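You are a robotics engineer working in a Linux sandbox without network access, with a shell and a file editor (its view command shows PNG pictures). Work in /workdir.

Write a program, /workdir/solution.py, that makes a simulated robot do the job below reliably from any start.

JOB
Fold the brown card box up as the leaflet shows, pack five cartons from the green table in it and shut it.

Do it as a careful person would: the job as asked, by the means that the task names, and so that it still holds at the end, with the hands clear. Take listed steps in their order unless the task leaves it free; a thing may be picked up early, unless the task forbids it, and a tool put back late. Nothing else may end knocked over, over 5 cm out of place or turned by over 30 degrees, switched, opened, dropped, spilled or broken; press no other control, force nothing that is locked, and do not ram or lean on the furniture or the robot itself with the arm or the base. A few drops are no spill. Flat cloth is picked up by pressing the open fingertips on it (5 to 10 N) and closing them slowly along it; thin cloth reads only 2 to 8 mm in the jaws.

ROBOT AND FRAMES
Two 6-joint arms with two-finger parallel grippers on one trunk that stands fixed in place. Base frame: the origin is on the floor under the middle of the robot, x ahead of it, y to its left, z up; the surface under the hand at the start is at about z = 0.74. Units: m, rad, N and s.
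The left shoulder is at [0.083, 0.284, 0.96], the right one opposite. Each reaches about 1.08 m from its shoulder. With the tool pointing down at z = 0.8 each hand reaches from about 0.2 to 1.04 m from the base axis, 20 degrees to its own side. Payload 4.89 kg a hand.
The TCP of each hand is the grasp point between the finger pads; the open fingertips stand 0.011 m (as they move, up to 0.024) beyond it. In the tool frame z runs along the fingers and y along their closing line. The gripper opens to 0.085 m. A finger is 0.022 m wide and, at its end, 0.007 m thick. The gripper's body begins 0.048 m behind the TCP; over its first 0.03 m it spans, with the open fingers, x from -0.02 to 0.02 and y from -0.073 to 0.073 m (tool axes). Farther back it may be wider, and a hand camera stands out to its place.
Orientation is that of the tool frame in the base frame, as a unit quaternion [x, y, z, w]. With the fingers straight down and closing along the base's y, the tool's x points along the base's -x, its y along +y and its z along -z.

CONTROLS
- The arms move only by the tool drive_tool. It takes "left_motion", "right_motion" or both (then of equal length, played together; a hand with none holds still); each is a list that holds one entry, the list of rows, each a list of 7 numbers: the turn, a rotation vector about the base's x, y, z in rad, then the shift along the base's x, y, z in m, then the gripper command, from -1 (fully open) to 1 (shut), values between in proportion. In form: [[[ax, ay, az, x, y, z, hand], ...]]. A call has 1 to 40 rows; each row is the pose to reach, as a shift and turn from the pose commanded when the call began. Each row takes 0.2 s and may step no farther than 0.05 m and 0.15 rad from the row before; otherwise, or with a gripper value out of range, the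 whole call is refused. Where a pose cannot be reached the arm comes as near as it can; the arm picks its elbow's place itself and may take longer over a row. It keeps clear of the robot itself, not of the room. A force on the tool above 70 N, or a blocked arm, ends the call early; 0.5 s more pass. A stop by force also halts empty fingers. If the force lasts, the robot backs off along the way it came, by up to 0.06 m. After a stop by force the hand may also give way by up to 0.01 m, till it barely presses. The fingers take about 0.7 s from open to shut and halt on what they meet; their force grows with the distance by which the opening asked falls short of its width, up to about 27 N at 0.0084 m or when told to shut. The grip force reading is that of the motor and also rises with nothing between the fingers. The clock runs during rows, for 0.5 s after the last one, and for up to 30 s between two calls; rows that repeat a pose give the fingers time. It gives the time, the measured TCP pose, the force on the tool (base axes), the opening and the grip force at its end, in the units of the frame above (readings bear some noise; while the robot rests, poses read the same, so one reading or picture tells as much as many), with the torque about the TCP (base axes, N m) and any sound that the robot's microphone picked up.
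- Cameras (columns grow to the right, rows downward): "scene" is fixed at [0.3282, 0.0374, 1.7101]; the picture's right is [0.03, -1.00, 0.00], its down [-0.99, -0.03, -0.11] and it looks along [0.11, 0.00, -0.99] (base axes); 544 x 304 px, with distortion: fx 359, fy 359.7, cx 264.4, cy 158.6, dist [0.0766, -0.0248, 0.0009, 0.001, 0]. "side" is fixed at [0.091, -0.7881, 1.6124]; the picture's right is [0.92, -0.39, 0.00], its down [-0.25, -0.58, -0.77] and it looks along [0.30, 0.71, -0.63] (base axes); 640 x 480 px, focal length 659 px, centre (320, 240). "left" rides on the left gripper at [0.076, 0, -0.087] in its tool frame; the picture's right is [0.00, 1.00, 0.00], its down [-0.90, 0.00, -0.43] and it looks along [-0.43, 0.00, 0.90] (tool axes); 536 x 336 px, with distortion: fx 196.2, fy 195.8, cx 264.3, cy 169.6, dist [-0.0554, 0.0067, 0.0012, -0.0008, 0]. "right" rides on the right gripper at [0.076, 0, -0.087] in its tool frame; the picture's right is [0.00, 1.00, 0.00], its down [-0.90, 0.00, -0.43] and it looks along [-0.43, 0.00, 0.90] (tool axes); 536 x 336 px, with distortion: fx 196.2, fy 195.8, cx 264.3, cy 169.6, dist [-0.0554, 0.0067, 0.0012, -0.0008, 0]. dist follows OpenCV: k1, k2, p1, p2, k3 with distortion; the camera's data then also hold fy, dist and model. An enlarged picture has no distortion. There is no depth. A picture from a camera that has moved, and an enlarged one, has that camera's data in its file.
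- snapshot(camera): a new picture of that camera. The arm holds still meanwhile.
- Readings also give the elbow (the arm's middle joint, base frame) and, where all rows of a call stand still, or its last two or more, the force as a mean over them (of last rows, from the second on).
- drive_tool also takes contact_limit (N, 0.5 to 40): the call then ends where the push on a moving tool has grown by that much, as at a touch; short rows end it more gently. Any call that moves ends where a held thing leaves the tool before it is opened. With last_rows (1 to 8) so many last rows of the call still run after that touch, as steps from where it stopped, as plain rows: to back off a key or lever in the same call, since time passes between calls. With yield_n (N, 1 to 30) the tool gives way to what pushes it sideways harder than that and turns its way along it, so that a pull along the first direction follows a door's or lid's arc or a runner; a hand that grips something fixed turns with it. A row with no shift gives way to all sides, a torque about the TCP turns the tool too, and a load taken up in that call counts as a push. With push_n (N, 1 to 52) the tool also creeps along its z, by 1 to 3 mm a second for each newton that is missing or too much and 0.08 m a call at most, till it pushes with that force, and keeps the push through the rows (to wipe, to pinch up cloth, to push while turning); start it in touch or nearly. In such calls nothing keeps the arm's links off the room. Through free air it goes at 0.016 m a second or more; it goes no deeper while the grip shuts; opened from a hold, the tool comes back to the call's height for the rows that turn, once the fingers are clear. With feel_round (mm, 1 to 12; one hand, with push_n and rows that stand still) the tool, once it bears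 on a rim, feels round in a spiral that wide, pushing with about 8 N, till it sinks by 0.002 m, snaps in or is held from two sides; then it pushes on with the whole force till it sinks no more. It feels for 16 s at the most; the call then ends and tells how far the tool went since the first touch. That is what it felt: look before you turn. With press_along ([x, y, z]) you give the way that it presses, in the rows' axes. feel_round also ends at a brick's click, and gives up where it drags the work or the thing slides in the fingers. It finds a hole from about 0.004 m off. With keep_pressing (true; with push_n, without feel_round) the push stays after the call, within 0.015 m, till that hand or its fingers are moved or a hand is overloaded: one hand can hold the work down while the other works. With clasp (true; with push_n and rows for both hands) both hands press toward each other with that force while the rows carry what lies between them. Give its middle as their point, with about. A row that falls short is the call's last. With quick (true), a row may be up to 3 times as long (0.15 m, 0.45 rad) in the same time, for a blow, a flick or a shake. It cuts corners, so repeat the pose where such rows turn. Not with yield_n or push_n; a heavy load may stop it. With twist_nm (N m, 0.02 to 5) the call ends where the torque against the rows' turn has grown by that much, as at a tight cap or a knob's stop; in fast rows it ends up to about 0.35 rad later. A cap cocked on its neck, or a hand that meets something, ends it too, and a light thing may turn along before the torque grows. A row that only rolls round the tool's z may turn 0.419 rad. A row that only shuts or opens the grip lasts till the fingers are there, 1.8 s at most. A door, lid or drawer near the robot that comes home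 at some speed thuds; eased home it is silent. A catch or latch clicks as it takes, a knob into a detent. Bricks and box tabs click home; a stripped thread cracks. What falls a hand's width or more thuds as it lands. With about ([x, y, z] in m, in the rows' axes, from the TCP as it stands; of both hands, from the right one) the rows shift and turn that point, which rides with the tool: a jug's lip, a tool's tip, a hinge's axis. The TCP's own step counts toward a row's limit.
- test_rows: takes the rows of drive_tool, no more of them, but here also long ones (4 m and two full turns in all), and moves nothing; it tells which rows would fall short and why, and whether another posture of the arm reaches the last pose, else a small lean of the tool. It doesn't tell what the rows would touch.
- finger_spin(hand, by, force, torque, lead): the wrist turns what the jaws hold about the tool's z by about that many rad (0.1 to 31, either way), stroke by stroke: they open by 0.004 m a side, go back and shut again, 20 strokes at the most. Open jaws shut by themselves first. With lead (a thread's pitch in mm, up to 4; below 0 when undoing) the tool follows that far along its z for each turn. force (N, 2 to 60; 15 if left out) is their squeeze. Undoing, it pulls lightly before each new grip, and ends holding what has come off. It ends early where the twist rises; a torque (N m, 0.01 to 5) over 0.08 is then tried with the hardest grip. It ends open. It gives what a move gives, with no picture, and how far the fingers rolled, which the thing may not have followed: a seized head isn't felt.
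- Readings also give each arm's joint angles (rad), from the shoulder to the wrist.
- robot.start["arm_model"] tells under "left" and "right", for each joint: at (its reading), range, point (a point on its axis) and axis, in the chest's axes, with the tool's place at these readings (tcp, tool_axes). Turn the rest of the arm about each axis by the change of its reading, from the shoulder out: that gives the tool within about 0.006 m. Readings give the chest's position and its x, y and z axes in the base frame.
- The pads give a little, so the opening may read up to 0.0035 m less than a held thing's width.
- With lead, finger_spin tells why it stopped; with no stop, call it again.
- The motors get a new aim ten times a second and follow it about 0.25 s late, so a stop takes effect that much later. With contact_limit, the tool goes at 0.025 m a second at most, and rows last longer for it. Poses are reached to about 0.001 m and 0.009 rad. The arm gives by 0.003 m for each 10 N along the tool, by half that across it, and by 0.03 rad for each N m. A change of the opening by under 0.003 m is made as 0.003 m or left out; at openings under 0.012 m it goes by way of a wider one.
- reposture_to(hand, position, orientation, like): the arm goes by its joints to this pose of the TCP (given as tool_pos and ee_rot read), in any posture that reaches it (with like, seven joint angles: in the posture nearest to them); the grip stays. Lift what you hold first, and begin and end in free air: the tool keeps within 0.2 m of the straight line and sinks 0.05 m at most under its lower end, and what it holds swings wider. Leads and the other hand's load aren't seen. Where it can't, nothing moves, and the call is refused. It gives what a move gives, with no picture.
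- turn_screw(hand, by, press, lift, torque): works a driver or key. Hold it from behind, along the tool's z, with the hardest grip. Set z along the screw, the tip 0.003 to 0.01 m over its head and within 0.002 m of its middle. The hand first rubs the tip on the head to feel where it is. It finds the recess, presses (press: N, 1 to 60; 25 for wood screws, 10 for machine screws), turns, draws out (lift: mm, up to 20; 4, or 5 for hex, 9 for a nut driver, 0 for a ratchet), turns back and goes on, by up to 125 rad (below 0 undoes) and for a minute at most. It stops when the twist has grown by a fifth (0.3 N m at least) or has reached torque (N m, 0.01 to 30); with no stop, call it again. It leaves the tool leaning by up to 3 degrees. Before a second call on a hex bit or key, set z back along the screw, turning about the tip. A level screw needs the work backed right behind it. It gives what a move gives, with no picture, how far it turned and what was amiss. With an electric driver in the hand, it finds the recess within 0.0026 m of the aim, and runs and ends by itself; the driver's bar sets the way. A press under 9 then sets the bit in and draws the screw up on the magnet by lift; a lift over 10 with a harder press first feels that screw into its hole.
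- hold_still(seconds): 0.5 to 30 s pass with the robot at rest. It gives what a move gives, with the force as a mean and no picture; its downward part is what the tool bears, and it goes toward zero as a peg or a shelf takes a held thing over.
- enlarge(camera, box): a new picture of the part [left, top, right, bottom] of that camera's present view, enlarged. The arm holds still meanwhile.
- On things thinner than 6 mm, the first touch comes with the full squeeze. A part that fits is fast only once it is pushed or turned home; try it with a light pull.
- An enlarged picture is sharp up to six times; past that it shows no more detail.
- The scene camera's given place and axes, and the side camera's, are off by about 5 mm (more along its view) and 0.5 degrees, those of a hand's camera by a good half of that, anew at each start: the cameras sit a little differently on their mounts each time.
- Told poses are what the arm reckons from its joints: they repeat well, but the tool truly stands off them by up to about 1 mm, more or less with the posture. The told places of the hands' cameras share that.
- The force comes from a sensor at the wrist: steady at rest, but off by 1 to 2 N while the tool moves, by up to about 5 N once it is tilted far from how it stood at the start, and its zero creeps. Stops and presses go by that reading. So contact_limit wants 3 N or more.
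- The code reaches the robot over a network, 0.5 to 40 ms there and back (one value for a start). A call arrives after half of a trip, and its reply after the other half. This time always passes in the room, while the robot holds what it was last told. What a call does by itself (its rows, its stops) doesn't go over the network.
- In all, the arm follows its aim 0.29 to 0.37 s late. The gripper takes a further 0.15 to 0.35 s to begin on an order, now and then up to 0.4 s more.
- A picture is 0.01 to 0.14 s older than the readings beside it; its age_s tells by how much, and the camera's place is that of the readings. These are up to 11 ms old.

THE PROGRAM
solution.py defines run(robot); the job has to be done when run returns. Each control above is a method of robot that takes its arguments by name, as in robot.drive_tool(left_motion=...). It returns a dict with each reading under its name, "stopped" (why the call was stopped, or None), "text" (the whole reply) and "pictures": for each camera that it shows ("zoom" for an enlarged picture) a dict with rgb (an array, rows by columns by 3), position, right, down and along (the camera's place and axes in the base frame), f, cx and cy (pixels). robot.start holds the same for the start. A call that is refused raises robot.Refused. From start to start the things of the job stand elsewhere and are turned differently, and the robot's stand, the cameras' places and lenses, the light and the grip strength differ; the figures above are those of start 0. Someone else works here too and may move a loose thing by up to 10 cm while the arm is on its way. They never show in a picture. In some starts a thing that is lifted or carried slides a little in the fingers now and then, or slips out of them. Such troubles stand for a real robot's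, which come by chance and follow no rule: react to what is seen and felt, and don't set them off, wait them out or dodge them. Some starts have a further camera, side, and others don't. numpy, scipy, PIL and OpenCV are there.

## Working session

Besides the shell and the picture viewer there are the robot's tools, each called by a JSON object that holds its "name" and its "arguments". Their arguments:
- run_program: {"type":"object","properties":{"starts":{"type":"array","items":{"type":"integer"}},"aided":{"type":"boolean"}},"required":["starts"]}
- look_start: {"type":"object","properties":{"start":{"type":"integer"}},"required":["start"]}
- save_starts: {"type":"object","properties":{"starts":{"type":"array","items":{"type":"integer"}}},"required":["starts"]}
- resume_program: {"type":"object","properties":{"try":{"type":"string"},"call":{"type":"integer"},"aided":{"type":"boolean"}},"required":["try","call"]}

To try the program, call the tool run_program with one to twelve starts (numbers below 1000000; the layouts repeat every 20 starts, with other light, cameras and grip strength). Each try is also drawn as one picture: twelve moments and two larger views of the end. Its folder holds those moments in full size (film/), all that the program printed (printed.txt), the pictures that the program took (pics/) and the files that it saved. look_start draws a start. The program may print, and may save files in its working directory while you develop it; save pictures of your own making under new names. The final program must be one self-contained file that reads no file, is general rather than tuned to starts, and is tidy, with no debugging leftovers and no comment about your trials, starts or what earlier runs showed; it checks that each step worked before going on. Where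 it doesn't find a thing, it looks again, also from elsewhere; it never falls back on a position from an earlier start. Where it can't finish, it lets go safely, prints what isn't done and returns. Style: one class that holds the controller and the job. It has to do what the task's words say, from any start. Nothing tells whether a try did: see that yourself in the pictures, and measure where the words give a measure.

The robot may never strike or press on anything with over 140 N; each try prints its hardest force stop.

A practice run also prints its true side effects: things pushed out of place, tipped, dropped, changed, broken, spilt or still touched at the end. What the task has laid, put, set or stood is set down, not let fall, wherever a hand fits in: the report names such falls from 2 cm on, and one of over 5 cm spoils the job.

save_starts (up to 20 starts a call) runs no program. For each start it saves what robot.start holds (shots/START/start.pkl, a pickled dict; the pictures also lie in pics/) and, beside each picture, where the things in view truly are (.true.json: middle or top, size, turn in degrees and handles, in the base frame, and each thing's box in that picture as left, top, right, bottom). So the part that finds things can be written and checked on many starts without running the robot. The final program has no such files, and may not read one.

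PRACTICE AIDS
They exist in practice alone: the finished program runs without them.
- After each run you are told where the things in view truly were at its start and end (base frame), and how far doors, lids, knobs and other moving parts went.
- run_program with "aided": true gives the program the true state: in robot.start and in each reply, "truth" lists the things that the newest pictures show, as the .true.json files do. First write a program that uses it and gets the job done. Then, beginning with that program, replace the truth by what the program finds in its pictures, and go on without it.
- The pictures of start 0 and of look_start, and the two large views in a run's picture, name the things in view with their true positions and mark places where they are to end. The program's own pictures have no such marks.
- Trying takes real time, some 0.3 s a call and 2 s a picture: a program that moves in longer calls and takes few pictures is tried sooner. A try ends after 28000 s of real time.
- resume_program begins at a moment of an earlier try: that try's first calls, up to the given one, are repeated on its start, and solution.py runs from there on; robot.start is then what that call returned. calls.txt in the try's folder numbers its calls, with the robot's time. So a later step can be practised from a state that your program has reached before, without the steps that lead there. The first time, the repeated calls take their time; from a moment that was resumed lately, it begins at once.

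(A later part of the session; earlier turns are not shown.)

{"name": "resume_program", "arguments": {"try": "048_start66", "call": 290, "aided": true}}

```text
start 66: the program crashed; ended at 1091 s after 174 calls; force stops 0; side effects: none; picture: runs/049_start66/film.png
truly, at the start (base frame, m): brown card box middle [0.402, 0.107, 0.741], turned 132.0 degrees; carton middle [0.451, -0.236, 0.751], turned -34.0 degrees; brown card box inside top [0.401, 0.106, 0.743], turned 132.0 degrees; carton middle [0.305, 0.331, 0.751], turned 21.0 degrees; carton middle [0.44, -0.106, 0.751], turned 1.0 degrees; carton middle [0.522, 0.389, 0.751], turned -18.0 degrees; carton middle [0.552, 0.314, 0.751], turned 19.0 degrees; brown card box left side middle [0.482, 0.018, 0.741], turned to 0.0 degrees (shut 90.0, open 0.0); brown card box left back ear middle [0.425, -0.033, 0.741], turned to 0.0 degrees (shut 90.0, open 0.0); brown card box left front ear middle [0.541, 0.072, 0.741], turned to -0.0 degrees (shut 90.0, open 0.0); brown card box left lid wing middle [0.361, -0.075, 0.741], turned to 0.0 degrees (shut 90.0, open 0.0); brown card box back wall middle [0.345, 0.056, 0.741], turned to -0.0 degrees (shut 90.0, open 0.0); box leaflet middle [0.779, 0.191, 0.873], turned -83.0 degrees; brown card box right front ear middle [0.382, 0.249, 0.741], turned to -0.0 degrees (shut 90.0, open 0.0); brown card box inner wall middle [0.498, 0.193, 0.741], turned to -0.0 degrees (shut 90.0, open 0.0); brown card box front wall middle [0.46, 0.159, 0.741], turned to -0.0 degrees (shut 90.0, open 0.0)
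truly, at the end (base frame, m): brown card box middle [0.458, 0.03, 0.741], turned 176.0 degrees; carton middle [0.451, -0.299, 0.751], turned -1.0 degrees; brown card box inside top [0.457, 0.028, 0.743], turned 176.0 degrees; carton middle [0.528, -0.045, 0.766], turned 0.0 degrees; carton middle [0.523, 0.015, 0.754], turned -93.0 degrees; carton middle [0.305, 0.331, 0.751], turned 21.0 degrees; brown card box left back ear middle [0.525, -0.028, 0.764], turned to 86.4 degrees (shut 90.0, open 0.0); brown card box left lid wing middle [0.541, -0.105, 0.807], turned to 86.0 degrees (shut 90.0, open 0.0); brown card box left side middle [0.554, 0.023, 0.764], turned to 90.1 degrees (shut 90.0, open 0.0); brown card box back wall middle [0.452, -0.044, 0.754], turned to 32.1 degrees (shut 90.0, open 0.0); brown card box lid middle [0.448, -0.105, 0.792], turned to -0.2 degrees (shut 90.0, open 0.0); brown card box left front ear middle [0.529, 0.076, 0.764], turned to 89.6 degrees (shut 90.0, open 0.0); brown card box lid flap middle [0.445, -0.146, 0.836], turned to 60.4 degrees (shut 90.0, open 0.0); brown card box wall top middle [0.461, 0.081, 0.787], turned to 86.8 degrees (shut 90.0, open 0.0); brown card box inner wall middle [0.461, 0.078, 0.765], turned to 92.3 degrees (shut 90.0, open 0.0); brown card box front wall middle [0.461, 0.085, 0.764], turned to 89.3 degrees (shut 90.0, open 0.0)
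truly, parts that move: brown card box left side turns from 90 (shut) to 0 (open) degrees: 0 at the start, 0 to 90.1 on the way, 90.1 at the end; brown card box left back ear turns from 90 (shut) to 0 (open) degrees: 0 at the start, 0 to 90.1 on the way, 86.4 at the end; brown card box left front ear turns from 90 (shut) to 0 (open) degrees: -0 at the start, -0 to 89.6 on the way, 89.6 at the end; brown card box left lid wing turns from 90 (shut) to 0 (open) degrees: 0 at the start, 0 to 162.9 on the way, 86 at the end; brown card box back wall turns from 90 (shut) to 0 (open) degrees: -0 at the start, -0 to 90.6 on the way, 32.1 at the end; brown card box right front ear turns from 90 (shut) to 0 (open) degrees: -0 at the start, -0 to 89.6 on the way, 89.6 at the end; brown card box inner wall turns from 90 (shut) to 0 (open) degrees: -0 at the start, -0 to 92.3 on the way, 92.3 at the end; brown card box front wall turns from 90 (shut) to 0 (open) degrees: -0 at the start, -0 to 89.4 on the way, 89.3 at the end
Traceback (most recent call last):
  File "solution.py", line 1440, in run
    s = Dev(robot); s.__dict__.update(STATE); s.aim = dict(s.goal); s.robot.n = 290; go(s)
                                                                                     ~~^^^
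  File "solution.py", line 1435, in go
    s.attempt(s.pack, 9)
    ~~~~~~~~~^^^^^^^^^^^
  File "solution.py", line 1412, in attempt
    return super().attempt(step, tries)
           ~~~~~~~~~~~~~~~^^^^^^^^^^^^^
  File "solution.py", line 1229, in attempt
    raise reason
  File "solution.py", line 1226, in attempt
    return step()
  File "solution.py", line 1144, in pack
    self.fish_out()
    ~~~~~~~~~~~~~^^
  File "solution.py", line 1099, in fish_out
    self.close_on_carton(hand)
    ~~~~~~~~~~~~~~~~~~~~^^^^^^
  File "solution.py", line 1026, in close_on_carton
    raise Failed('the fingers missed the carton')
<run_path>.Failed: the fingers missed the carton
```

```bash
cd /workdir && ./lgs 049 190 | grep -vE '^   fit|true cartons|^#.*(set_down|press:)|peek' | head -90
```

```text
== pack at call 290
   carton v1 score 0.80 at [551 313] moved [1.0 -1.0] err [-1.3 -0.6] 1 z 0.751 tilt 0
   shift v3 1.5 [-6 343 11 0 0] [-110 334 11 0 0] [-63 5 14 -90 0] [-72 -347 11 -18 0] [145 -288 11 21 0]
   carton v4 score 0.79 at [556 -292] moved [2.0 2.0] err [-1.0 0.0] 0 z 0.751 tilt 0
   dropped [-6 343 11 0 0] [-25 -32 43 89 59] [-63 5 14 -90 0] [-72 -347 11 -18 0] [145 -288 11 21 0]
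!! FAILED injected drop (-24, -38)
   cartons [524 388] [304 330] [452 -300] edge 208.0 work [453.          40.           3.14159265]
   measure {'back': 33.0, ('wing', 1): 94.0, ('wing', -1): 87.0, 'flap': 64.0} err [0.1 -0.3] -0.41 tilt 0 bw=36 lbe=86 llw=88 flap=60 rlw=96
   carton v10 score 0.39 at [531 -35] moved [78.0 -76.0] err [-2.5 6.9] -10 z 0.769 tilt 126
   carton v11 score 0.42 at [535 -33] moved [4.0 2.0] err [-5.4 5.5] -0 z 0.769 tilt 126
#341 t=879 fish_out:1097 |l [-81 75 46] e[-0.2 0.0 32.9] F[-0 -0 -0] w34.1 STOP stopped in row 14 (left hand): the force on the tool changed by as much as was asked; the commanded pose now l
!! FAILED the fingers missed the carton
   cartons [522 388] [450 -298] [308 334] [530 -44] edge 208.0 work [453.          40.           3.14159265]
   measure {'back': 33.0, ('wing', 1): 96.0, ('wing', -1): 89.0, 'flap': 63.0} err [0.2 0.3] 0.31 tilt 0 bw=34 lbe=86 llw=88 flap=60 rlw=96
   carton v16 score 0.45 at [526 -46] moved [-4.0 -2.0] err [-2.0 -5.0] -1 z 0.768 tilt 124
!! FAILED the carton has moved
   cartons [306 330] [522 388] [450 -298] edge 208.0 work [453.          40.           3.14159265]
   measure {'back': 33.0, ('wing', 1): 96.0, ('wing', -1): 88.0, 'flap': 63.0} err [0.1 0.3] 0.31 tilt 0 bw=34 lbe=86 llw=88 flap=60 rlw=96
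   carton v21 score 0.38 at [529 -46] moved [72.0 -80.0] err [-1.6 4.8] -11 z 0.768 tilt 124
   carton v22 score 0.43 at [534 -45] moved [5.0 1.0] err [-5.7 4.1] -1 z 0.768 tilt 124
#372 t=933 fish_out:1097 |l [-82 74 48] e[-0.4 -0.4 35.1] F[-1 -1 2] w34.1 STOP stopped in row 14 (left hand): the force on the tool changed by as much as was asked; the commanded pose now l
!! FAILED the fingers missed the carton
   cartons [524 388] [304 330] [450 -298] edge 208.0 work [453.          40.           3.14159265]
   measure {'back': 33.0, ('wing', 1): 96.0, ('wing', -1): 90.0, 'flap': 63.0} err [-0.3 0.6] -0.07 tilt 0 bw=34 lbe=86 llw=88 flap=60 rlw=96
   carton v27 score 0.38 at [527 -49] moved [70.0 -82.0] err [-1.8 7.1] -14 z 0.768 tilt 124
   carton v28 score 0.42 at [533 -47] moved [6.0 2.0] err [-6.0 5.3] 0 z 0.768 tilt 124
#390 t=964 fish_out:1097 |l [-81 74 48] e[0.3 -0.2 34.9] F[-1 -1 1] w34.1 STOP stopped in row 14 (left hand): the force on the tool changed by as much as was asked; the commanded pose now li
!! FAILED the fingers missed the carton
   cartons [520 388] [452 -298] [304 332] edge 208.0 work [453.          40.           3.14159265]
   measure {'back': 32.0, ('wing', 1): 95.0, ('wing', -1): 88.0, 'flap': 63.0} err [0.1 0.1] -0.01 tilt 0 bw=34 lbe=86 llw=88 flap=60 rlw=96
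   carton v33 score 0.38 at [527 -50] moved [70.0 -82.0] err [-1.4 6.9] -10 z 0.767 tilt 123
   carton v34 score 0.42 at [533 -48] moved [6.0 2.0] err [-6.2 5.0] -0 z 0.767 tilt 123
#408 t=995 fish_out:1097 |l [-82 74 48] e[-0.3 -0.1 34.9] F[1 -1 1] w34.1 STOP stopped in row 13 (left hand): the force on the tool changed by as much as was asked; the commanded pose now li
!! FAILED the fingers missed the carton
   cartons [306 330] [522 388] [450 -300] edge 208.0 work [453.          40.           3.14159265]
   measure {'back': 32.0, ('wing', 1): 96.0, ('wing', -1): 89.0, 'flap': 62.0} err [-0.4 0.2] -0.27 tilt 0 bw=33 lbe=86 llw=88 flap=60 rlw=96
   carton v39 score 0.38 at [527 -51] moved [70.0 -82.0] err [-1.5 6.5] -10 z 0.767 tilt 123
   carton v40 score 0.43 at [532 -49] moved [5.0 2.0] err [-5.5 4.5] -2 z 0.767 tilt 123
#426 t=1026 fish_out:1097 |l [-81 74 48] e[0.2 0.0 35.1] F[-0 -1 0] w34.1 STOP stopped in row 13 (left hand): the force on the tool changed by as much as was asked; the commanded pose now li
!! FAILED the fingers missed the carton
   cartons [524 388] [304 330] [452 -298] edge 208.0 work [453.          40.           3.14159265]
   measure {'back': 32.0, ('wing', 1): 96.0, ('wing', -1): 90.0, 'flap': 62.0} err [0.0 0.1] -0.19 tilt 0 bw=33 lbe=86 llw=88 flap=60 rlw=96
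   carton v45 score 0.38 at [527 -51] moved [70.0 -82.0] err [-1.5 6.7] -9 z 0.767 tilt 123
   carton v46 score 0.42 at [532 -49] moved [5.0 2.0] err [-5.4 4.6] -1 z 0.767 tilt 123
#444 t=1057 fish_out:1097 |l [-81 73 48] e[-0.4 -0.5 35.1] F[-1 -1 0] w34.1 STOP stopped in row 13 (left hand): the force on the tool changed by as much as was asked; the commanded pose now 
!! FAILED the fingers missed the carton
   cartons [524 388] [450 -298] [308 334] edge 208.0 work [453.          40.           3.14159265]
   measure {'back': 32.0, ('wing', 1): 96.0, ('wing', -1): 89.0, 'flap': 62.0} err [-0.2 0.1] -0.28 tilt 0 bw=32 lbe=86 llw=87 flap=60 rlw=96
   carton v51 score 0.38 at [528 -51] moved [70.0 -82.0] err [-1.7 6.3] -9 z 0.767 tilt 122
   carton v52 score 0.42 at [533 -49] moved [5.0 2.0] err [-5.7 4.2] -1 z 0.767 tilt 122
#462 t=1088 fish_out:1097 |l [-81 74 48] e[0.2 0.3 35.0] F[-0 -1 0] w34.1 STOP stopped in row 13 (left hand): the force on the tool changed by as much as was asked; the commanded pose now li
!! FAILED the fingers missed the carton
  File "<frozen runpy>", line 203, in _run_module_as_main
  File "<frozen runpy>", line 88, in _run_code
  File "solution.py", line 1440, in run
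    s = Dev(robot); s.__dict__.update(STATE); s.aim = dict(s.goal); s.robot.n = 290; go(s)
                                                                                     ~~^^^
  File "solution.py", line 1435, in go
    s.attempt(s.pack, 9)
    ~~~~~~~~~^^^^^^^^^^^
  File "solution.py", line 1412, in attempt
    return super().attempt(step, tries)
```

```bash
cd /workdir && ls && cat parts/p0_head.py parts/p1_motion.py
```

```text
__pycache__
col0.py
core.py
dev.py
e1.py
e10.py
e11.py
e12.py
e13.py
e14.py
e15.py
e16.py
e2.py
e3.py
e4.py
e5.py
e6.py
e7.py
e8.py
e9.py
ed.py
geo0.py
lg
lgs
lib.py
m1.png
m2.png
mk.sh
mk2.sh
mk3.py
mont.py
off.py
ops.py
ortho.npy
ortho0.py
ot1.py
ot2.py
ot3.py
ot4.py
ot5.py
ot6.py
parts
parts_v1
pics
runs
shots
solution.py
start0
top0.py
vt1.py
vt2.py
vt3.py
x1.py
x2.py
x3.py
x4.py
x5.py
"""Fold a flat card box, pack five cartons in it and shut it.

Lengths are in mm and fold angles in degrees. The box frame (a, v, z) has its origin on the table under the
middle of the box's floor; a runs along the box and v toward its lid.
"""
import contextlib
import itertools
import re

import cv2
import numpy as np
from scipy.optimize import least_squares
from scipy.spatial.distance import cdist
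from scipy.spatial.transform import Rotation

HANDS = ('left', 'right')
A, V, UP = np.eye(3)
TOOL_DOWN = Rotation.from_quat([0, 1, 0, 0])
CARD = 2.8
MID = CARD / 2
CARTON = np.array([80., 23., 23.])
# Where along the box each carton is set down, with room for the fingers, and where it is then slid to.
SLOTS = ((-62, -62), (-24, -24), (14.5, 0), (38.5, 23.5), (62, 62))
# Outline of the shut fingers' end: (half width across the pads, half thickness, height over the tip).
FINGER_END = np.array([(6.5, 5.8, 0), (9.7, 5.8, 1.3), (11, 5.8, 4.5), (7, 10.8, 6.5), (7, 12.8, 11.5)])


def sind(angle):
    return np.sin(np.radians(angle))


def cosd(angle):
    return np.cos(np.radians(angle))


def wrap(angle, period=2 * np.pi):
    return (angle + period / 2) % period - period / 2


def unit(vector):
    return vector / np.linalg.norm(vector)


def yawed(angle):
    return Rotation.from_euler('z', angle)


def other(hand):
    return HANDS[hand == 'left']


def tip_reach(opening):
    """How far the fingertips stand beyond the TCP at this jaw opening."""
    return np.sqrt(57.2 ** 2 - (opening / 2 - 6) ** 2) - 33


def blank_panels():
    """Name: (parent, direction away from the parent, place of the crease, convex outlines in the flat blank).

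    The floor and the back wall have no parent: their angles count from the table.
    """
    def both(*points):
        return [*points, *[(-a, v) for a, v in points[::-1]]]

    tabs = [[(k * 36, -148), (k * 71, -148), (k * 69, -151.6), (k * 38, -151.6)] for k in (1, -1)]
    panels = {
        'floor': (None, -V, -54.5, [both((96.5, -54.6), (96.5, 54.5))]),
        'front': ('floor', -V, 54.6, [both((98, -100), (98, -54.6))]),
        'top': ('front', -V, 100, [both((94, -106.4), (94, -100))]),
        'inner': ('top', -V, 106.4, [both((91, -148.6), (91, -106.4)), *tabs]),
        'back': (None, V, 54.5, [both((96.5, 54.5), (96.5, 99.6))]),
        'lid': ('back', V, 99.6, [both((92.5, 99.6), (92.5, 198.5))]),
        'flap': ('lid', V, 198.5, [both((87, 198.5), (75.5, 236))]),
    }
    wing = [(92.2, 192.5), (129, 178), (129, 147.5), (122, 133), (114, 121), (107, 113), (100, 108), (92.2, 106.5)]
    for k in (1, -1):
        side = [(96.5, -51.5), (141.5, -51.5), (141.5, 51.5), (96.5, 51.5)]
        panels['side', k] = ('floor', k * A, 96.5, [[(k * a, v) for a, v in side]])
        panels['wing', k] = ('lid', k * A, 92.2, [[(k * a, v) for a, v in wing]])
        for j, end in ((-1, 109), (1, 104.5)):
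            ear = [(100, 51.1), (139.7, 51.1), (139.7, end - 20), (130, end), (100, end)]
            panels['ear', k, j] = (('side', k), j * V, 51.1, [[(k * a, j * v) for a, v in ear]])
    return panels


def prism(outline, height):
    return np.array([(a, v, z) for z in (0, height) for a, v in outline], float)


PANELS = blank_panels()
SIDES, EARS, WINGS = ([name for name in PANELS if name[0] == kind] for kind in ('side', 'ear', 'wing'))
LID = {'back', 'lid', 'flap', *WINGS}
# The angles at which a panel may be found once it has been worked on.
SWING = {**dict.fromkeys(SIDES, (0, 100)), **dict.fromkeys(EARS, (-40, 90)), 'front': (0, 90), 'back': (0, 66),
         **dict.fromkeys([*WINGS, 'flap'], (0, 120)), 'floor': (30, 60), 'lid': (56, 92)}
PLATES = [(name, prism(outline, CARD)) for name, panel in PANELS.items() for outline in panel[3]]
CARTON_SOLID = prism(np.array([(1, 1), (-1, 1), (-1, -1), (1, -1)]) * CARTON[:2] / 2, CARTON[2])


class Failed(Exception):
    """A step did not go as planned."""


class BoxPacker:
    """The controller, the vision and the job. A pose is (TCP position, rotation, jaw opening)."""

    def __init__(self, robot):
        self.robot = robot
        self.reply = robot.start
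        self.goal = {hand: (*self.measured(hand), min(85., self.opening(hand))) for hand in HANDS}
        self.aim = dict(self.goal)
        self.heard = ''
        self.carrier = self.refuge = None
        self.standpoints = itertools.cycle((0, 70, -60))
        self.mount = {camera: np.zeros(6) for camera in ('scene', *HANDS)}
        self.cast = {camera: np.float32([68, 85, 60]) for camera in self.mount}
        self.table = 740.
        self.front_edge = np.inf
        self.ends = self.table_y = self.back_limit = self.work_place = None
        self.place = np.array([500., 0., 0.])
        self.fold = {}
        self.springy = set()
        self.cartons = []
        self.packed = []

    # ------------------------------------------------------------------ readings and frames

    def measured(self, hand):
        return np.array(self.reply[hand + '_tool_pos']) * 1e3, Rotation.from_quat(self.reply[hand + '_ee_rot'])

    def opening(self, hand):
        return self.reply[hand + '_gripper_width'] * 1e3

    def force(self, hand):
        """The force on a hand, in the box's axes."""
        return yawed(-self.place[2]).apply(self.reply[hand + '_wrist_force'])

    def tip_height(self, hand):
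        position, rotation = self.measured(hand)
        return position[2] + rotation.apply(UP)[2] * tip_reach(self.opening(hand)) - self.table

    def way(self, direction):
        """A direction of the box frame in the base frame."""
        return yawed(self.place[2]).apply(direction)

    def in_box_frame(self, place):
        """Where a place (x, y, yaw) on the table lies as seen from the box."""
        return np.r_[yawed(-self.place[2]).apply([*(place - self.place)[:2], 0])[:2], place[2] - self.place[2]]

    def hand_on(self, side):
        return 'left' if self.way(side)[1] > 0 else 'right'

    @staticmethod
    def arm_heading(hand, position):
        """The heading of the arm's plane with the tool at this position."""
        side = 1 if hand == 'left' else -1
        reach = position[:2] - [60, 420 * side]
        return np.arctan2(reach[1], reach[0]) + side * np.arcsin(min(1, 134 / np.linalg.norm(reach)))

    def tilt_and_heading(self, hand, pose):
        """A tool rotation as its tilt from upright and a heading that keeps within the wrist's range."""
        shaft = -pose[1].apply(UP)
        axis = np.cross(UP, shaft)
        size = np.linalg.norm(axis)
        tilt = axis / max(size, 1e-9) * np.arctan2(size, shaft[2])
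        nose = -(Rotation.from_rotvec(-tilt) * pose[1]).apply(A)
        arm = self.arm_heading(hand, pose[0])
        return np.r_[tilt, arm + wrap(np.arctan2(nose[1], nose[0]) - arm)]

    def wrist_roll(self, hand, pose):
        return abs(self.tilt_and_heading(hand, pose)[3] - self.arm_heading(hand, pose[0]))

    # ------------------------------------------------------------------ poses

    def tool(self, camera_side, lean_side=V, lean=0.):
        """The rotation with the hand's camera toward one side of the box and the wrist leaning toward a side."""
        side = self.way(camera_side)
        upright = yawed(np.arctan2(side[1], side[0]) - np.pi) * TOOL_DOWN
        return Rotation.from_rotvec(np.cross(UP, self.way(lean_side)) * np.radians(lean)) * upright

    def leaning(self, hand, side, lean):
        """The rotation whose jaws close toward a side and that leans that way, with the least wrist roll."""
        return min((self.tool(k * np.cross(side, UP), side, lean) for k in (1, -1)),
                   key=lambda rotation: self.wrist_roll(hand, self.at(40 * V, rotation)))

    def at(self, point, rotation, opening=0., finger=None):
        """The pose with the middle of the fingertips, or the pad of the finger on that side, at a point."""
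        across = 0 if finger is None else np.sign(rotation.apply(V) @ self.way(finger)) * opening / 2
        tip = self.placed(np.asarray(point, float), self.place)
        return tip - rotation.apply([0, across, tip_reach(opening)]), rotation, opening

    def touching(self, point, normal, rotation, opening=0., finger=None):
        """The pose in which the fingers' end, centred over a point of a face, just touches that face."""
        x, y, z = rotation.inv().apply(self.way(normal))
        return self.at(point + normal * max(FINGER_END @ [abs(x), abs(y), z]), rotation, opening, finger)

    def upright(self, place, height, opening):
        """The pose with the fingertips straight down at a height over a place (x, y, heading) on the table."""
        return np.r_[place[:2], self.table + height + tip_reach(opening)], yawed(place[2]) * TOOL_DOWN, opening

    def shifted(self, hand, shift, opening=None):
        position, rotation, present = self.goal[hand]
        return position + self.way(shift), rotation, present if opening is None else opening

    def lookout(self, hand, ahead=0.):
        return self.upright((420 + ahead, 450 if hand == 'left' else -450, 0), 220, 85)

    @staticmethod
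    def carried(pose, start, end):
        """A pose as it goes along with a thing from one place on the table to another."""
        turn = yawed(end[2] - start[2])
        return turn.apply(pose[0] - [*start[:2], 0]) + [*end[:2], 0], turn * pose[1], pose[2]

    # ------------------------------------------------------------------ motion

    def rows_through(self, ways, step):
        """For each hand, the poses of the rows that lead through its waypoints, in step with the other hand."""
        rows = {hand: [self.goal[hand]] for hand in ways}
        for i in range(max(map(len, ways.values()))):
            legs = {hand: (rows[hand][-1], way[min(i, len(way) - 1)]) for hand, way in ways.items()}
            turns = {hand: [self.tilt_and_heading(hand, pose) for pose in leg] for hand, leg in legs.items()}
            count = int(np.ceil(max(0.5, *[np.linalg.norm(b[0] - a[0]) / step for a, b in legs.values()],
                                    *[np.linalg.norm(b - a) / 0.13 for a, b in turns.values()]) - 1e-6))
            for hand, (first, last) in legs.items():
                for t in np.arange(1, count + 1) / count:
                    turn = turns[hand][0] * (1 - t) + turns[hand][1] * t
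                    rotation = Rotation.from_rotvec(turn[:3]) * yawed(turn[3]) * TOOL_DOWN
                    rows[hand].append((first[0] * (1 - t) + last[0] * t, rotation, last[2]))
        return {hand: poses[1:] for hand, poses in rows.items()}

    def drive(self, rows, **options):
        """One drive call through up to 40 poses a hand."""
        def row(hand, pose):
            turn = (pose[1] * self.aim[hand][1].inv()).as_rotvec()
            return [*map(float, turn), *map(float, (pose[0] - self.aim[hand][0]) / 1e3), float(1 - pose[2] / 42.5)]

        try:
            self.reply = self.robot.drive_tool(
                **{hand + '_motion': [[row(hand, pose) for pose in poses]] for hand, poses in rows.items()}, **options)
        except self.robot.Refused as refusal:
            raise Failed(f'a move was refused: {refusal}') from None
        self.heard += self.reply['text']
        for hand, poses in rows.items():
            self.aim[hand] = self.goal[hand] = poses[-1]

    def go(self, ways, step=40., wait=0., **options):
        """Move hands through their waypoints, at most step mm a row, and rest there for wait seconds."""
        rows = self.rows_through({hand: way if isinstance(way, list) else [way] for hand, way in ways.items()}, step)
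        rows = {hand: poses + poses[-1:] * round(wait / 0.2) for hand, poses in rows.items()}
        while count := min(40, *map(len, rows.values())):
            pressing = {hand: [self.goal[hand]] * count for hand in HANDS if self.aim[hand] is not self.goal[hand]}
            self.drive({**pressing, **{hand: poses[:count] for hand, poses in rows.items()}}, **options)
            stop = self.reply['stopped']
            if stop and 'left the tool' in stop and not self.carrier:
                count = int(re.search(r'row (\d+)', stop).group(1))
                self.aim = {hand: (*self.measured(hand), self.goal[hand][2]) for hand in HANDS}
            elif stop or 'out of reach' in self.reply['text']:
                self.take_stand()
                if stop and 'contact_limit' in options and 'left the tool' not in stop:
                    return
                raise Failed(stop or 'a pose is out of reach')
            rows = {hand: poses[count:] for hand, poses in rows.items()}

    def take_stand(self):
        """Go on from where the hands really are."""
        self.goal = {hand: (*self.measured(hand), self.goal[hand][2]) for hand in HANDS}
        self.aim = dict(self.goal)

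    def rest(self, seconds):
        self.reply = self.robot.hold_still(seconds=seconds)

    def hover(self, poses, height=110.):
        """Rise, cross at a height that clears the box, and stop above the poses with the jaws set."""
        def raised(pose):
            return np.r_[pose[0][:2], max(pose[0][2], self.table + height + tip_reach(0))], *pose[1:]

        height = max(height, np.vstack(self.box_plates(self.fold))[:, 2].max() + 22)
        jaws_move = any(abs(pose[2] - self.goal[hand][2]) > 10 for hand, pose in poses.items())
        self.go({hand: [raised(self.goal[hand]), raised(pose)] for hand, pose in poses.items()}, wait=0.4 + 0.4 * jaws_move)

    def descend(self, poses):
        """Come straight down to the poses; fails at a touch."""
        self.go({hand: [(np.r_[pose[0][:2], self.goal[hand][0][2]], *pose[1:]), pose] for hand, pose in poses.items()},
                step=10, contact_limit=8)
        if self.reply['stopped']:
            raise Failed('a hand met something on its way down')

    def press(self, hand, depth):
        """Hold the card down: the arm's give makes the force, and its sideways part is taken off again."""
        free = self.force(hand)
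        self.go({hand: self.shifted(hand, -depth * UP)}, step=4)
        push = self.force(hand) - free
        if push[2] < 12:
            raise Failed('the hand found nothing to hold down')
        self.go({hand: self.shifted(hand, push * [0.3, 0.3, 0])})

    def release(self, hand):
        self.go({hand: self.shifted(hand, 22 * UP)}, step=5)

    def retreat(self):
        """Let go of any card, back both hands out and lift them clear."""
        self.go({hand: self.shifted(hand, 3 * UP, max(self.goal[hand][2], 12)) for hand in HANDS}, wait=1)
        self.go({hand: (position - rotation.apply(28 * UP), rotation, opening)
                 for hand, (position, rotation, opening) in self.goal.items()}, step=8)
        self.go({hand: self.shifted(hand, UP * max(0, 150 - self.tip_height(hand))) for hand in HANDS}, step=15, wait=1)
        self.take_stand()
```

```bash
cd /workdir && cat parts/p4_fold.py
```

```text
    # ------------------------------------------------------------------ folding a panel that lies flat

    def catch_edge(self, hand, rotation, crease, out, length):
        """Press on a flat panel's edge, lift it by friction and let it down; it then stays clear of the table.

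        Gives how much farther out than expected the edge was felt.
        """
        def beside(gap, z):
            point = crease + out * (length + shift + gap - z * z / (2 * length)) + UP * z
            return self.at(point, rotation, self.goal[hand][2], out)

        free, shift = self.force(hand) @ out, 0.
        self.go({hand: [beside(6, -1.8), beside(-4, -1.8)]}, step=3)
        for _ in range(5):
            lacking = 12 - (self.force(hand) @ out - free)
            if abs(lacking) < 2:
                break
            shift -= np.clip(lacking / 3, -3, 3)
            self.go({hand: beside(-4, -1.8)}, step=1.5)
        if abs(shift) > 8:
            raise Failed('the edge of the card was not felt')
        stay = max(3, length / 12 - 5)
        top = min(3 * stay + 7, 0.35 * length)
        self.go({hand: [beside(-4, z) for z in (-1, 0, 1, 2, 3, 4, top / 2, top)]}, step=2.5, wait=1.4)
        self.go({hand: [beside(-3, stay + 4), beside(1, stay), beside(6, stay)]}, step=2)
        return shift - 0.3

    def raise_panel(self, hand, rotation, crease, out, length):
        """Lift a flat panel by its edge with one open finger until it stays well up."""
        def on_edge(angle, gap=0.):
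            squeeze = np.interp(angle, [0, 25, 50], [4, 3.5, 0])
            below = np.interp(angle, [0, 32, 70], [2, 2.5, 7])
            return self.at(crease + out * (shift + length * cosd(angle) + MID * sind(angle) - squeeze + gap)
                           + UP * (MID + length * sind(angle) - below), rotation, self.goal[hand][2], out)

        shift = self.catch_edge(hand, rotation, crease, out, length)
        self.go({hand: [on_edge(0, 10), on_edge(0)]}, step=3)
        self.go({hand: [on_edge(angle) for angle in (1, 2, 3.5, 5, 7, *range(10, 71, 3))]}, wait=1.6)
        self.go({hand: [on_edge(60), on_edge(50), on_edge(40, 2), on_edge(35, 14)]}, step=4)
        self.go({hand: self.shifted(hand, length * UP)}, step=15)

    def behind_panel(self, rotation, crease, out, length, angle, slide=0.):
        """The shut fingers against the outer face of a panel at this angle, near its edge."""
        if angle < 90:
            lean = -rotation.apply(UP) @ self.way(out)
            return self.at(crease + out * (length * cosd(angle) + MID * sind(angle) + 12.8 - 13 * lean)
                           + UP * max(3, MID + length * sind(angle) - 12 - 13 * lean), rotation)
        normal = out * sind(angle) - UP * cosd(angle)
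        point = crease + MID * (UP + normal) + (length - 13 + slide) * (out * cosd(angle) + UP * sind(angle))
        position = self.touching(point, normal, rotation)[0]
        return np.r_[position[:2], max(position[2], self.table + 27)], rotation, 0.

    def fold_panel(self, name, hand, holder, spot, length, opening, angle, seconds):
        """Raise a panel and hold it bent well past the angle at which it is to stay, for the card springs back.

        The hand works at a spot along the crease, leaning so far that the inner of its open fingers clears the card.
        """
        _, out, distance, _ = PANELS[name]
        crease, rotation = out * distance + spot, self.leaning(hand, out, 360 / opening)
        outside = self.at(crease + (length + 15) * out + 4 * UP, rotation)
        flat = self.fold.get(name, 0) < 22
        start = self.at(crease + (length + 7) * out + 8 * UP, rotation, opening, out) if flat else outside
        self.approach({other(hand): holder, hand: start})
        self.press(other(hand), 23)
        self.springy.add(name)
        if flat:
            self.raise_panel(hand, rotation, crease, out, length)
            self.go({hand: self.at(crease + (length + 15) * out + (length + 8) * UP, rotation)}, step=15, wait=0.8)
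            self.go({hand: outside}, step=12)
        angles = np.r_[np.arange(15, angle - 21, 6), np.linspace(angle - 21, angle, 8)]
        self.go({hand: [self.behind_panel(rotation, crease, out, length, bend) for bend in angles]})
        self.rest(seconds)
        self.fold[name] = 0.58 * angle
        back = [self.behind_panel(rotation, crease, out, length, bend, min(12, (angle - bend) / 4))
                for bend in np.linspace(angle, 100, 7)]
        self.go({hand: back + [self.at(crease + 20 * out + (length + 8) * UP, rotation)]}, step=8)
        self.release(other(hand))

    # ------------------------------------------------------------------ side walls and ears

    def fold_side(self, name):
        out = PANELS[name][1]
        hand = self.hand_on(out)
        holder = self.at(-32 * out + 12 * UP, self.leaning(other(hand), -out, 20))
        self.springy |= {('ear', name[1], j) for j in (1, -1)}
        self.fold_panel(name, hand, holder, 0 * V, 45, 85, 157, 9)
        self.fold.update({('ear', name[1], j): -20 for j in (1, -1)})

    def behind_ear(self, k, j, angle):
        """The shut fingers low on the outer face of an ear, so that they don't tip the side wall."""
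        wall, inward = k * A * cosd(86) + UP * sind(86), -k * A * sind(86) + UP * cosd(86)
        along, normal = j * V * cosd(angle) + inward * sind(angle), j * V * sind(angle) - inward * cosd(angle)
        point = k * 96.5 * A + j * 51.1 * V + MID * (UP + normal) + 42 * along + 8 * wall
        level = unit(normal * [1, 1, 0])
        rotation = self.tool(j * V, level, 12 + 10 * max(0, cosd(angle)))
        return self.at(point + level * (10 * abs(level[1]) + 6.5 * abs(level[0])), rotation)

    def fold_ears(self, names):
        """Fold ears in, with the other hand holding the blank down at its other end."""
        for j in (-1, 1):
            hand, sides = self.hand_on(j * V), [name[1] for name in names if name[2] == j]
            angle = 135 if j < 0 else 150
            for k in sides:
                if k == sides[0]:
                    holder = self.at(-77 * j * V + 16 * UP, self.tool(-j * V, -j * V, 25), 85)
                    self.approach({other(hand): holder, hand: self.behind_ear(k, j, -42)})
                    self.press(other(hand), 21)
                else:
                    self.hover({hand: self.behind_ear(k, j, -42)}, 65)
                    self.descend({hand: self.behind_ear(k, j, -42)})
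                self.go({hand: [self.behind_ear(k, j, bend) for bend in np.linspace(-34, angle, 24)]})
                self.rest(7)
                self.fold['ear', k, j] = 0.58 * angle
                self.go({hand: [self.behind_ear(k, j, bend) for bend in np.linspace(angle, 62, 9)]})
            if sides:
                self.release(other(hand))

    # ------------------------------------------------------------------ the front wall, its top and the inner wall

    @staticmethod
    def front_point(wall, bend, along):
        """A point on the inner wall's outer face, with the front wall at an angle and the two top creases bent."""
        def toward(angle):
            return -V * cosd(angle) + UP * sind(angle)

        first = min(bend / 2, 10) + np.clip(0.93 * (bend - 20), 0, 82)
        return (-54.6 * V + MID * UP + 45.4 * toward(wall) + 6.4 * toward(wall + first)
                + along * toward(wall + bend) - MID * toward(wall + bend + 90))

    def on_inner_wall(self, wall, bend, along=28., lean=20.):
        normal = -V * sind(wall + bend) - UP * cosd(wall + bend)
        point = self.front_point(wall, bend, along) + normal * 10 * abs(sind(wall + bend + lean))
        return self.at(point, self.tool(-V, -V, lean))

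    def square_sides(self, hand):
        """Push the side walls upright, so that the ears lie below the front wall's top."""
        rotation = self.tool(-V, -V, 15)
        for k in (1, -1):
            outside = self.at((128 * k, -15, 28), rotation)
            self.hover({hand: outside}, 95)
            self.descend({hand: outside})
            self.go({hand: self.at((108 * k, -15, 28), rotation)}, step=4, wait=1)
            self.go({hand: self.at((122 * k, -15, 32), rotation)}, step=5)

    def raise_front(self, hand):
        def on_edge(wall, gap=0.):
            point = self.front_point(wall, min(1.5 * wall, 20), 42.2) - UP * min(9, 1 + wall / 5)
            return self.at(point + V * (4 * max(0, 1 - wall / 40) - gap), rotation, min(85, 130 - 1.1 * wall), -V)

        rotation = self.leaning(hand, -V, 4)
        shift = self.catch_edge(hand, rotation, -54.6 * V, -V, 94)
        self.place = self.place - self.way(shift * V)
        self.go({hand: [on_edge(0, 10), on_edge(0)]}, step=3)
        self.go({hand: [on_edge(wall) for wall in (1, 2, 3, 4, 6, 8, 10, 12, 14, *range(17, 45, 3), *range(48, 82, 4))]})
        self.rest(3)
        self.fold['front'] = 44
        self.go({hand: [on_edge(wall) for wall in (70, 55, 40, 30)]})

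    def roll_front_over(self, hand):
        """Push the front wall upright and its top over the ears, and the inner wall down inside."""
        position, rotation, _ = self.on_inner_wall(40, 8)
        outside = (position - self.way(45 * V), rotation, 0.)
        self.hover({hand: outside}, 100)
        self.descend({hand: outside})
        self.go({hand: [self.on_inner_wall(wall, 0.2 * wall) for wall in np.linspace(40, 90, 11)]}, step=10)
        stages = np.array([(90, 18, 28, 20), (91, 72, 30, 20), (90, 105, 33, 14), (88, 140, 38, 2)])
        for first, last in zip(stages, stages[1:]):
            self.go({hand: [self.on_inner_wall(*stage) for stage in np.linspace(first, last, 11)[1:]]})
            if np.linalg.norm(self.force(hand)) > 50:
                raise Failed('the inner wall jams on the ears')
        self.press_home(hand)

    def press_home(self, hand):
        """Push the inner wall's lower edge to the slots, then press the wall's top till the tabs click in."""
        rotation = self.tool(-V, -V, -4)
        self.go({other(hand): self.shifted(other(hand), -4 * UP)}, step=2)
        self.go({hand: [self.at((0, -13, 14), rotation), self.at((0, -13, 4), rotation)]}, step=3)
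        self.go({hand: [self.at((0, v, z), rotation) for v, z in ((-20, 4), (-28, 5), (-36, 6), (-45, 6))]}, step=1.5, wait=1)
        self.go({hand: self.shifted(hand, 15 * V)}, step=5)
        rotation = self.tool(-V, -V, 5)
        self.go({hand: [self.shifted(hand, 55 * UP), self.at((0, -51, 60), rotation)]}, step=15)
        self.go({hand: self.at((0, -51, 36), rotation)}, step=2, wait=2)
        self.go({hand: self.shifted(hand, 26 * UP)}, step=4)

    def fold_front(self):
        hand, holder = self.hand_on(-V), self.hand_on(V)
        flat = self.fold.get('front', 0) < 20
        start = self.at((0, -155.6, 8), self.leaning(hand, -V, 4), 85, -V) if flat else self.at((0, -90, 120), self.tool(-V, -V, 15))
        self.approach({holder: self.at((0, 40, 16), self.tool(V, V, 35)), hand: start})
        self.press(holder, 22)
        self.springy |= {'front', 'top', 'inner'}
        if flat:
            self.raise_front(hand)
        self.square_sides(hand)
        self.roll_front_over(hand)
        self.release(holder)
        self.fold.update(front=89.4, top=85, inner=94)

    # ------------------------------------------------------------------ the back wall, the wings and the flap

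    @staticmethod
    def lid_point(wall, bend, along, flap=0., down=0.):
        """A point on the outer face of the lid, or so far down the flap, and that face's normal."""
        def toward(angle):
            return V * cosd(angle) + UP * sind(angle)

        normal = toward(wall + bend + flap - 90)
        return (54.5 * V + MID * (UP + normal) + 45.1 * toward(wall) + along * toward(wall + bend)
                + down * toward(wall + bend + flap)), normal

    def under_flap(self, hand, angle, gap=0.):
        """One open finger at the edge of the flat flap; as the lid rises to an angle, the finger scoops under it."""
        lean = np.interp(angle, [6, 36], [9, 46])
        shaft, across = V * sind(lean) + UP * cosd(lean), V * cosd(lean) - UP * sind(lean)
        edge = 54.5 * V + 181.5 * (V * cosd(angle) + UP * sind(angle))
        tip = (edge - shaft * np.interp(angle, [0, 17, 30], [0.6, 2, 16])
               + across * (gap - np.interp(angle, [15, 25], [4, 1])))
        return self.at(tip, self.leaning(hand, V, lean), 40, V)

    def on_flap(self, hand, wall, opening=0., short=0.):
        """The jaws on the flat flap, pulling a little and bending it back so that the lid's crease doesn't give."""
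        flap = -np.interp(wall, [33, 70], [0, 13])
        point, normal = self.lid_point(wall, 9, 98.9 + np.interp(wall, [33, 88], [0, 1]), flap, 20 + short)
        return self.at(point - MID * normal, self.leaning(hand, V, 81 - wall - flap), opening)

    def fold_back(self):
        """Lift the lid, take it by the flap and stand the back wall upright; it springs back about half way."""
        hand, rest = self.hand_on(V), self.fold.get('back', 0)
        first = 0 if rest < 12 else rest - 8
        start = self.under_flap(hand, first, 45) if first else self.at((0, 243, 8), self.leaning(hand, V, 9), 40, V)
        self.approach({other(hand): self.at((0, 22, 16), self.tool(-V, -V, 30)), hand: start})
        self.press(other(hand), 22)
        self.springy |= LID
        if not first:
            self.place = self.place + self.way(V * self.catch_edge(hand, start[1], 54.5 * V, V, 181.5))
        self.go({hand: [self.under_flap(hand, first, 10), self.under_flap(hand, first)]}, step=3)
        angles = first + np.r_[0.25, 0.5, 1, 1.5, np.arange(3, 32 - first, 1.5)]
        self.go({hand: [self.under_flap(hand, angle) for angle in angles] + [self.on_flap(hand, 33, 40)]}, step=6)
        self.go({hand: self.on_flap(hand, 33)}, wait=1.2)
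        if not 1.5 < self.opening(hand) < 6:
            raise Failed('the fingers missed the flap')
        self.go({hand: [self.on_flap(hand, wall) for wall in range(35, 93, 3)]})
        self.rest(4)
        self.fold['back'] = 45
        self.go({hand: [self.on_flap(hand, wall) for wall in range(86, 37, -4)]})
        self.go({hand: self.shifted(hand, 0 * UP, 44)}, wait=1.2)
        self.go({hand: self.on_flap(hand, 38, 44, 45)}, step=15)
        self.release(other(hand))

    def on_side_wall(self, k, tilt):
        """The point at which to take a side wall, with the floor tilted about the back crease."""
        return np.array([96.5 * k, 54.5 - 54.5 * cosd(tilt) + 23 * sind(tilt), MID + 54.5 * sind(tilt) + 23 * cosd(tilt)])

    def tip_box(self):
        """Take a side wall and roll the box on its back crease, from its floor onto its lid or the other way."""
        def grip(tilt, opening):
            return self.at(self.on_side_wall(k, tilt), self.tool(-V, V, tilt - 28), opening)

        hand, k = self.hand_on(-V), np.sign(self.way(A)[0])
        start, end = self.fold.setdefault('floor', 0), self.fold['back']
        self.hover({other(hand): self.lookout(other(hand))})
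        self.approach({hand: grip(start, 24)})
        self.go({hand: grip(start, 0)}, wait=1)
        if not 1.5 < self.opening(hand) < 6:
            raise Failed('the fingers missed the side wall')
        self.go({hand: [grip(tilt, 0) for tilt in np.linspace(start, end, 18)]})
        self.note_tipped()
        self.go({hand: grip(end, 20)}, wait=0.8)
        self.go({hand: self.shifted(hand, 45 * UP)}, step=15)
        self.measure(self.overhead(), ['floor' if end else 'back'])

    def fold_lid_panel(self, name):
        """Fold a wing or the flap while the box lies on its back."""
        hand = self.hand_on(V)
        k = 1 if name == 'flap' else name[1]
        holder = self.at((-27 * k, 122, 11), self.leaning(other(hand), -V, 17))
        if name == 'flap':
            self.fold_panel(name, hand, holder, 20 * A, 37.5, 36, 116, 5)
        else:
            self.fold_panel(name, hand, holder, 163 * V, 36.8, 60, 165, 8)
        self.hover({hand: self.lookout(hand)})

    # ------------------------------------------------------------------ the lid

    def behind_lid(self, hand, wall):
        """The shut fingers behind the lid, with the back wall at an angle."""
        rotation = self.leaning(hand, V, 35)
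        if wall >= 70:
            return self.touching(*self.lid_point(wall, 9.5, np.interp(wall, [72, 85], [74, 66])), rotation)
        shaft, across = V * sind(35) + UP * cosd(35), V * cosd(35) - UP * sind(35)
        return self.at(self.lid_point(wall, 5 + wall / 20, 98.9)[0] - 22 * shaft + 12.8 * across, rotation)

    def push_back_up(self, hand):
        """Push the back wall upright by the lid, with the other hand holding the front wall down."""
        rest = int(self.fold['back']) - 6
        position, rotation, _ = self.behind_lid(hand, rest)
        self.approach({other(hand): self.at((0, -44, 59), self.tool(-V, -V, 35)),
                       hand: (position + self.way(20 * V), rotation, 0.)})
        self.press(other(hand), 18)
        self.go({hand: [self.behind_lid(hand, wall) for wall in (*range(rest, 69, 4), *np.linspace(72, 85, 6))]})

    def roll_lid_over(self, hand):
        """Tip the lid over the upright back wall until its wings are inside the box."""
        def on_lid(wall, bend, along, opening):
            return self.touching(*self.lid_point(wall, bend, along), self.leaning(hand, V, 35), opening, -V)

        self.push_back_up(hand)
        self.fold.update(back=50, lid=max(30, self.fold.get('lid', 0)))
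        self.go({hand: [on_lid(85, 10, 66, opening) for opening in np.linspace(0, 68, 12)]}, wait=0.6)
        self.go({hand: [on_lid(92, bend, 66, 68) for bend in np.linspace(12, 47, 17)]})
        self.go({other(hand): [self.shifted(other(hand), shift) for shift in ((0, 0, 14), (0, -45, 30))]}, step=7)
        self.go({hand: [on_lid(91, 51, 64, 68), self.astride(hand, 34)]}, step=3)

    def astride(self, hand, ajar):
        """One open finger on the lid, which stands ajar, and the other behind the back wall."""
        heel, toe = np.array([0, 55.9, 36]), self.lid_point(90, 90 - ajar, 62)[0]
        lean = np.degrees(np.arctan2(toe[2] - heel[2], heel[1] - toe[1]))
        return self.at(toe, self.leaning(hand, V, lean), 68, -V)

    def shut_lid(self):
        """Bring the lid down with one hand while the other steers the flap in behind the front wall."""
        def on_flap(ajar, flap, down):
            return self.touching(*self.lid_point(90, 90 - ajar, 98.9, flap, down), rotation)

        hand, helper = self.hand_on(V), self.hand_on(-V)
        self.roll_lid_over(hand)
        rotation = self.tool(-V, -V, 15)
        self.go({helper: [self.at((0, -100, 115), rotation), on_flap(39, 45, 35)]}, step=15)
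        # The finger slides up the flap as it bends it, so that its friction doesn't drag the lid down.
        self.go({helper: [on_flap(*stage) for stage in np.linspace((34, 55, 35), (34, 110, 27), 15)]}, step=8, wait=0.6)
        stages = np.linspace((34, 110, 27), (19, 107, 27), 12)
        self.go({helper: [on_flap(*stage) for stage in stages],
                 hand: [self.astride(hand, stage[0]) for stage in stages]}, contact_limit=9)
        if self.reply['stopped']:
            raise Failed('the flap met the front wall')
        self.go({helper: [self.shifted(helper, (0, -12, 2)), self.shifted(helper, (0, -12, 40)),
                          self.at((0, -30, 92), rotation)]}, step=15)
        self.go({helper: self.at((0, -30, 70), rotation)}, step=4)
        self.go({hand: self.shifted(hand, (0, 30, 60))})
        self.press_lid()

    def press_lid(self):
        hand, rotation = self.hand_on(-V), self.tool(-V, -V, 15)
        self.go({hand: [self.at((0, -30, height), rotation) for height in (self.tip_height(hand), 70)]}, step=15)
        self.go({hand: self.at((0, -28, 48), rotation)}, step=3, contact_limit=8)
        self.rest(5)
        self.go({hand: self.shifted(hand, 40 * UP)}, step=5)
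```

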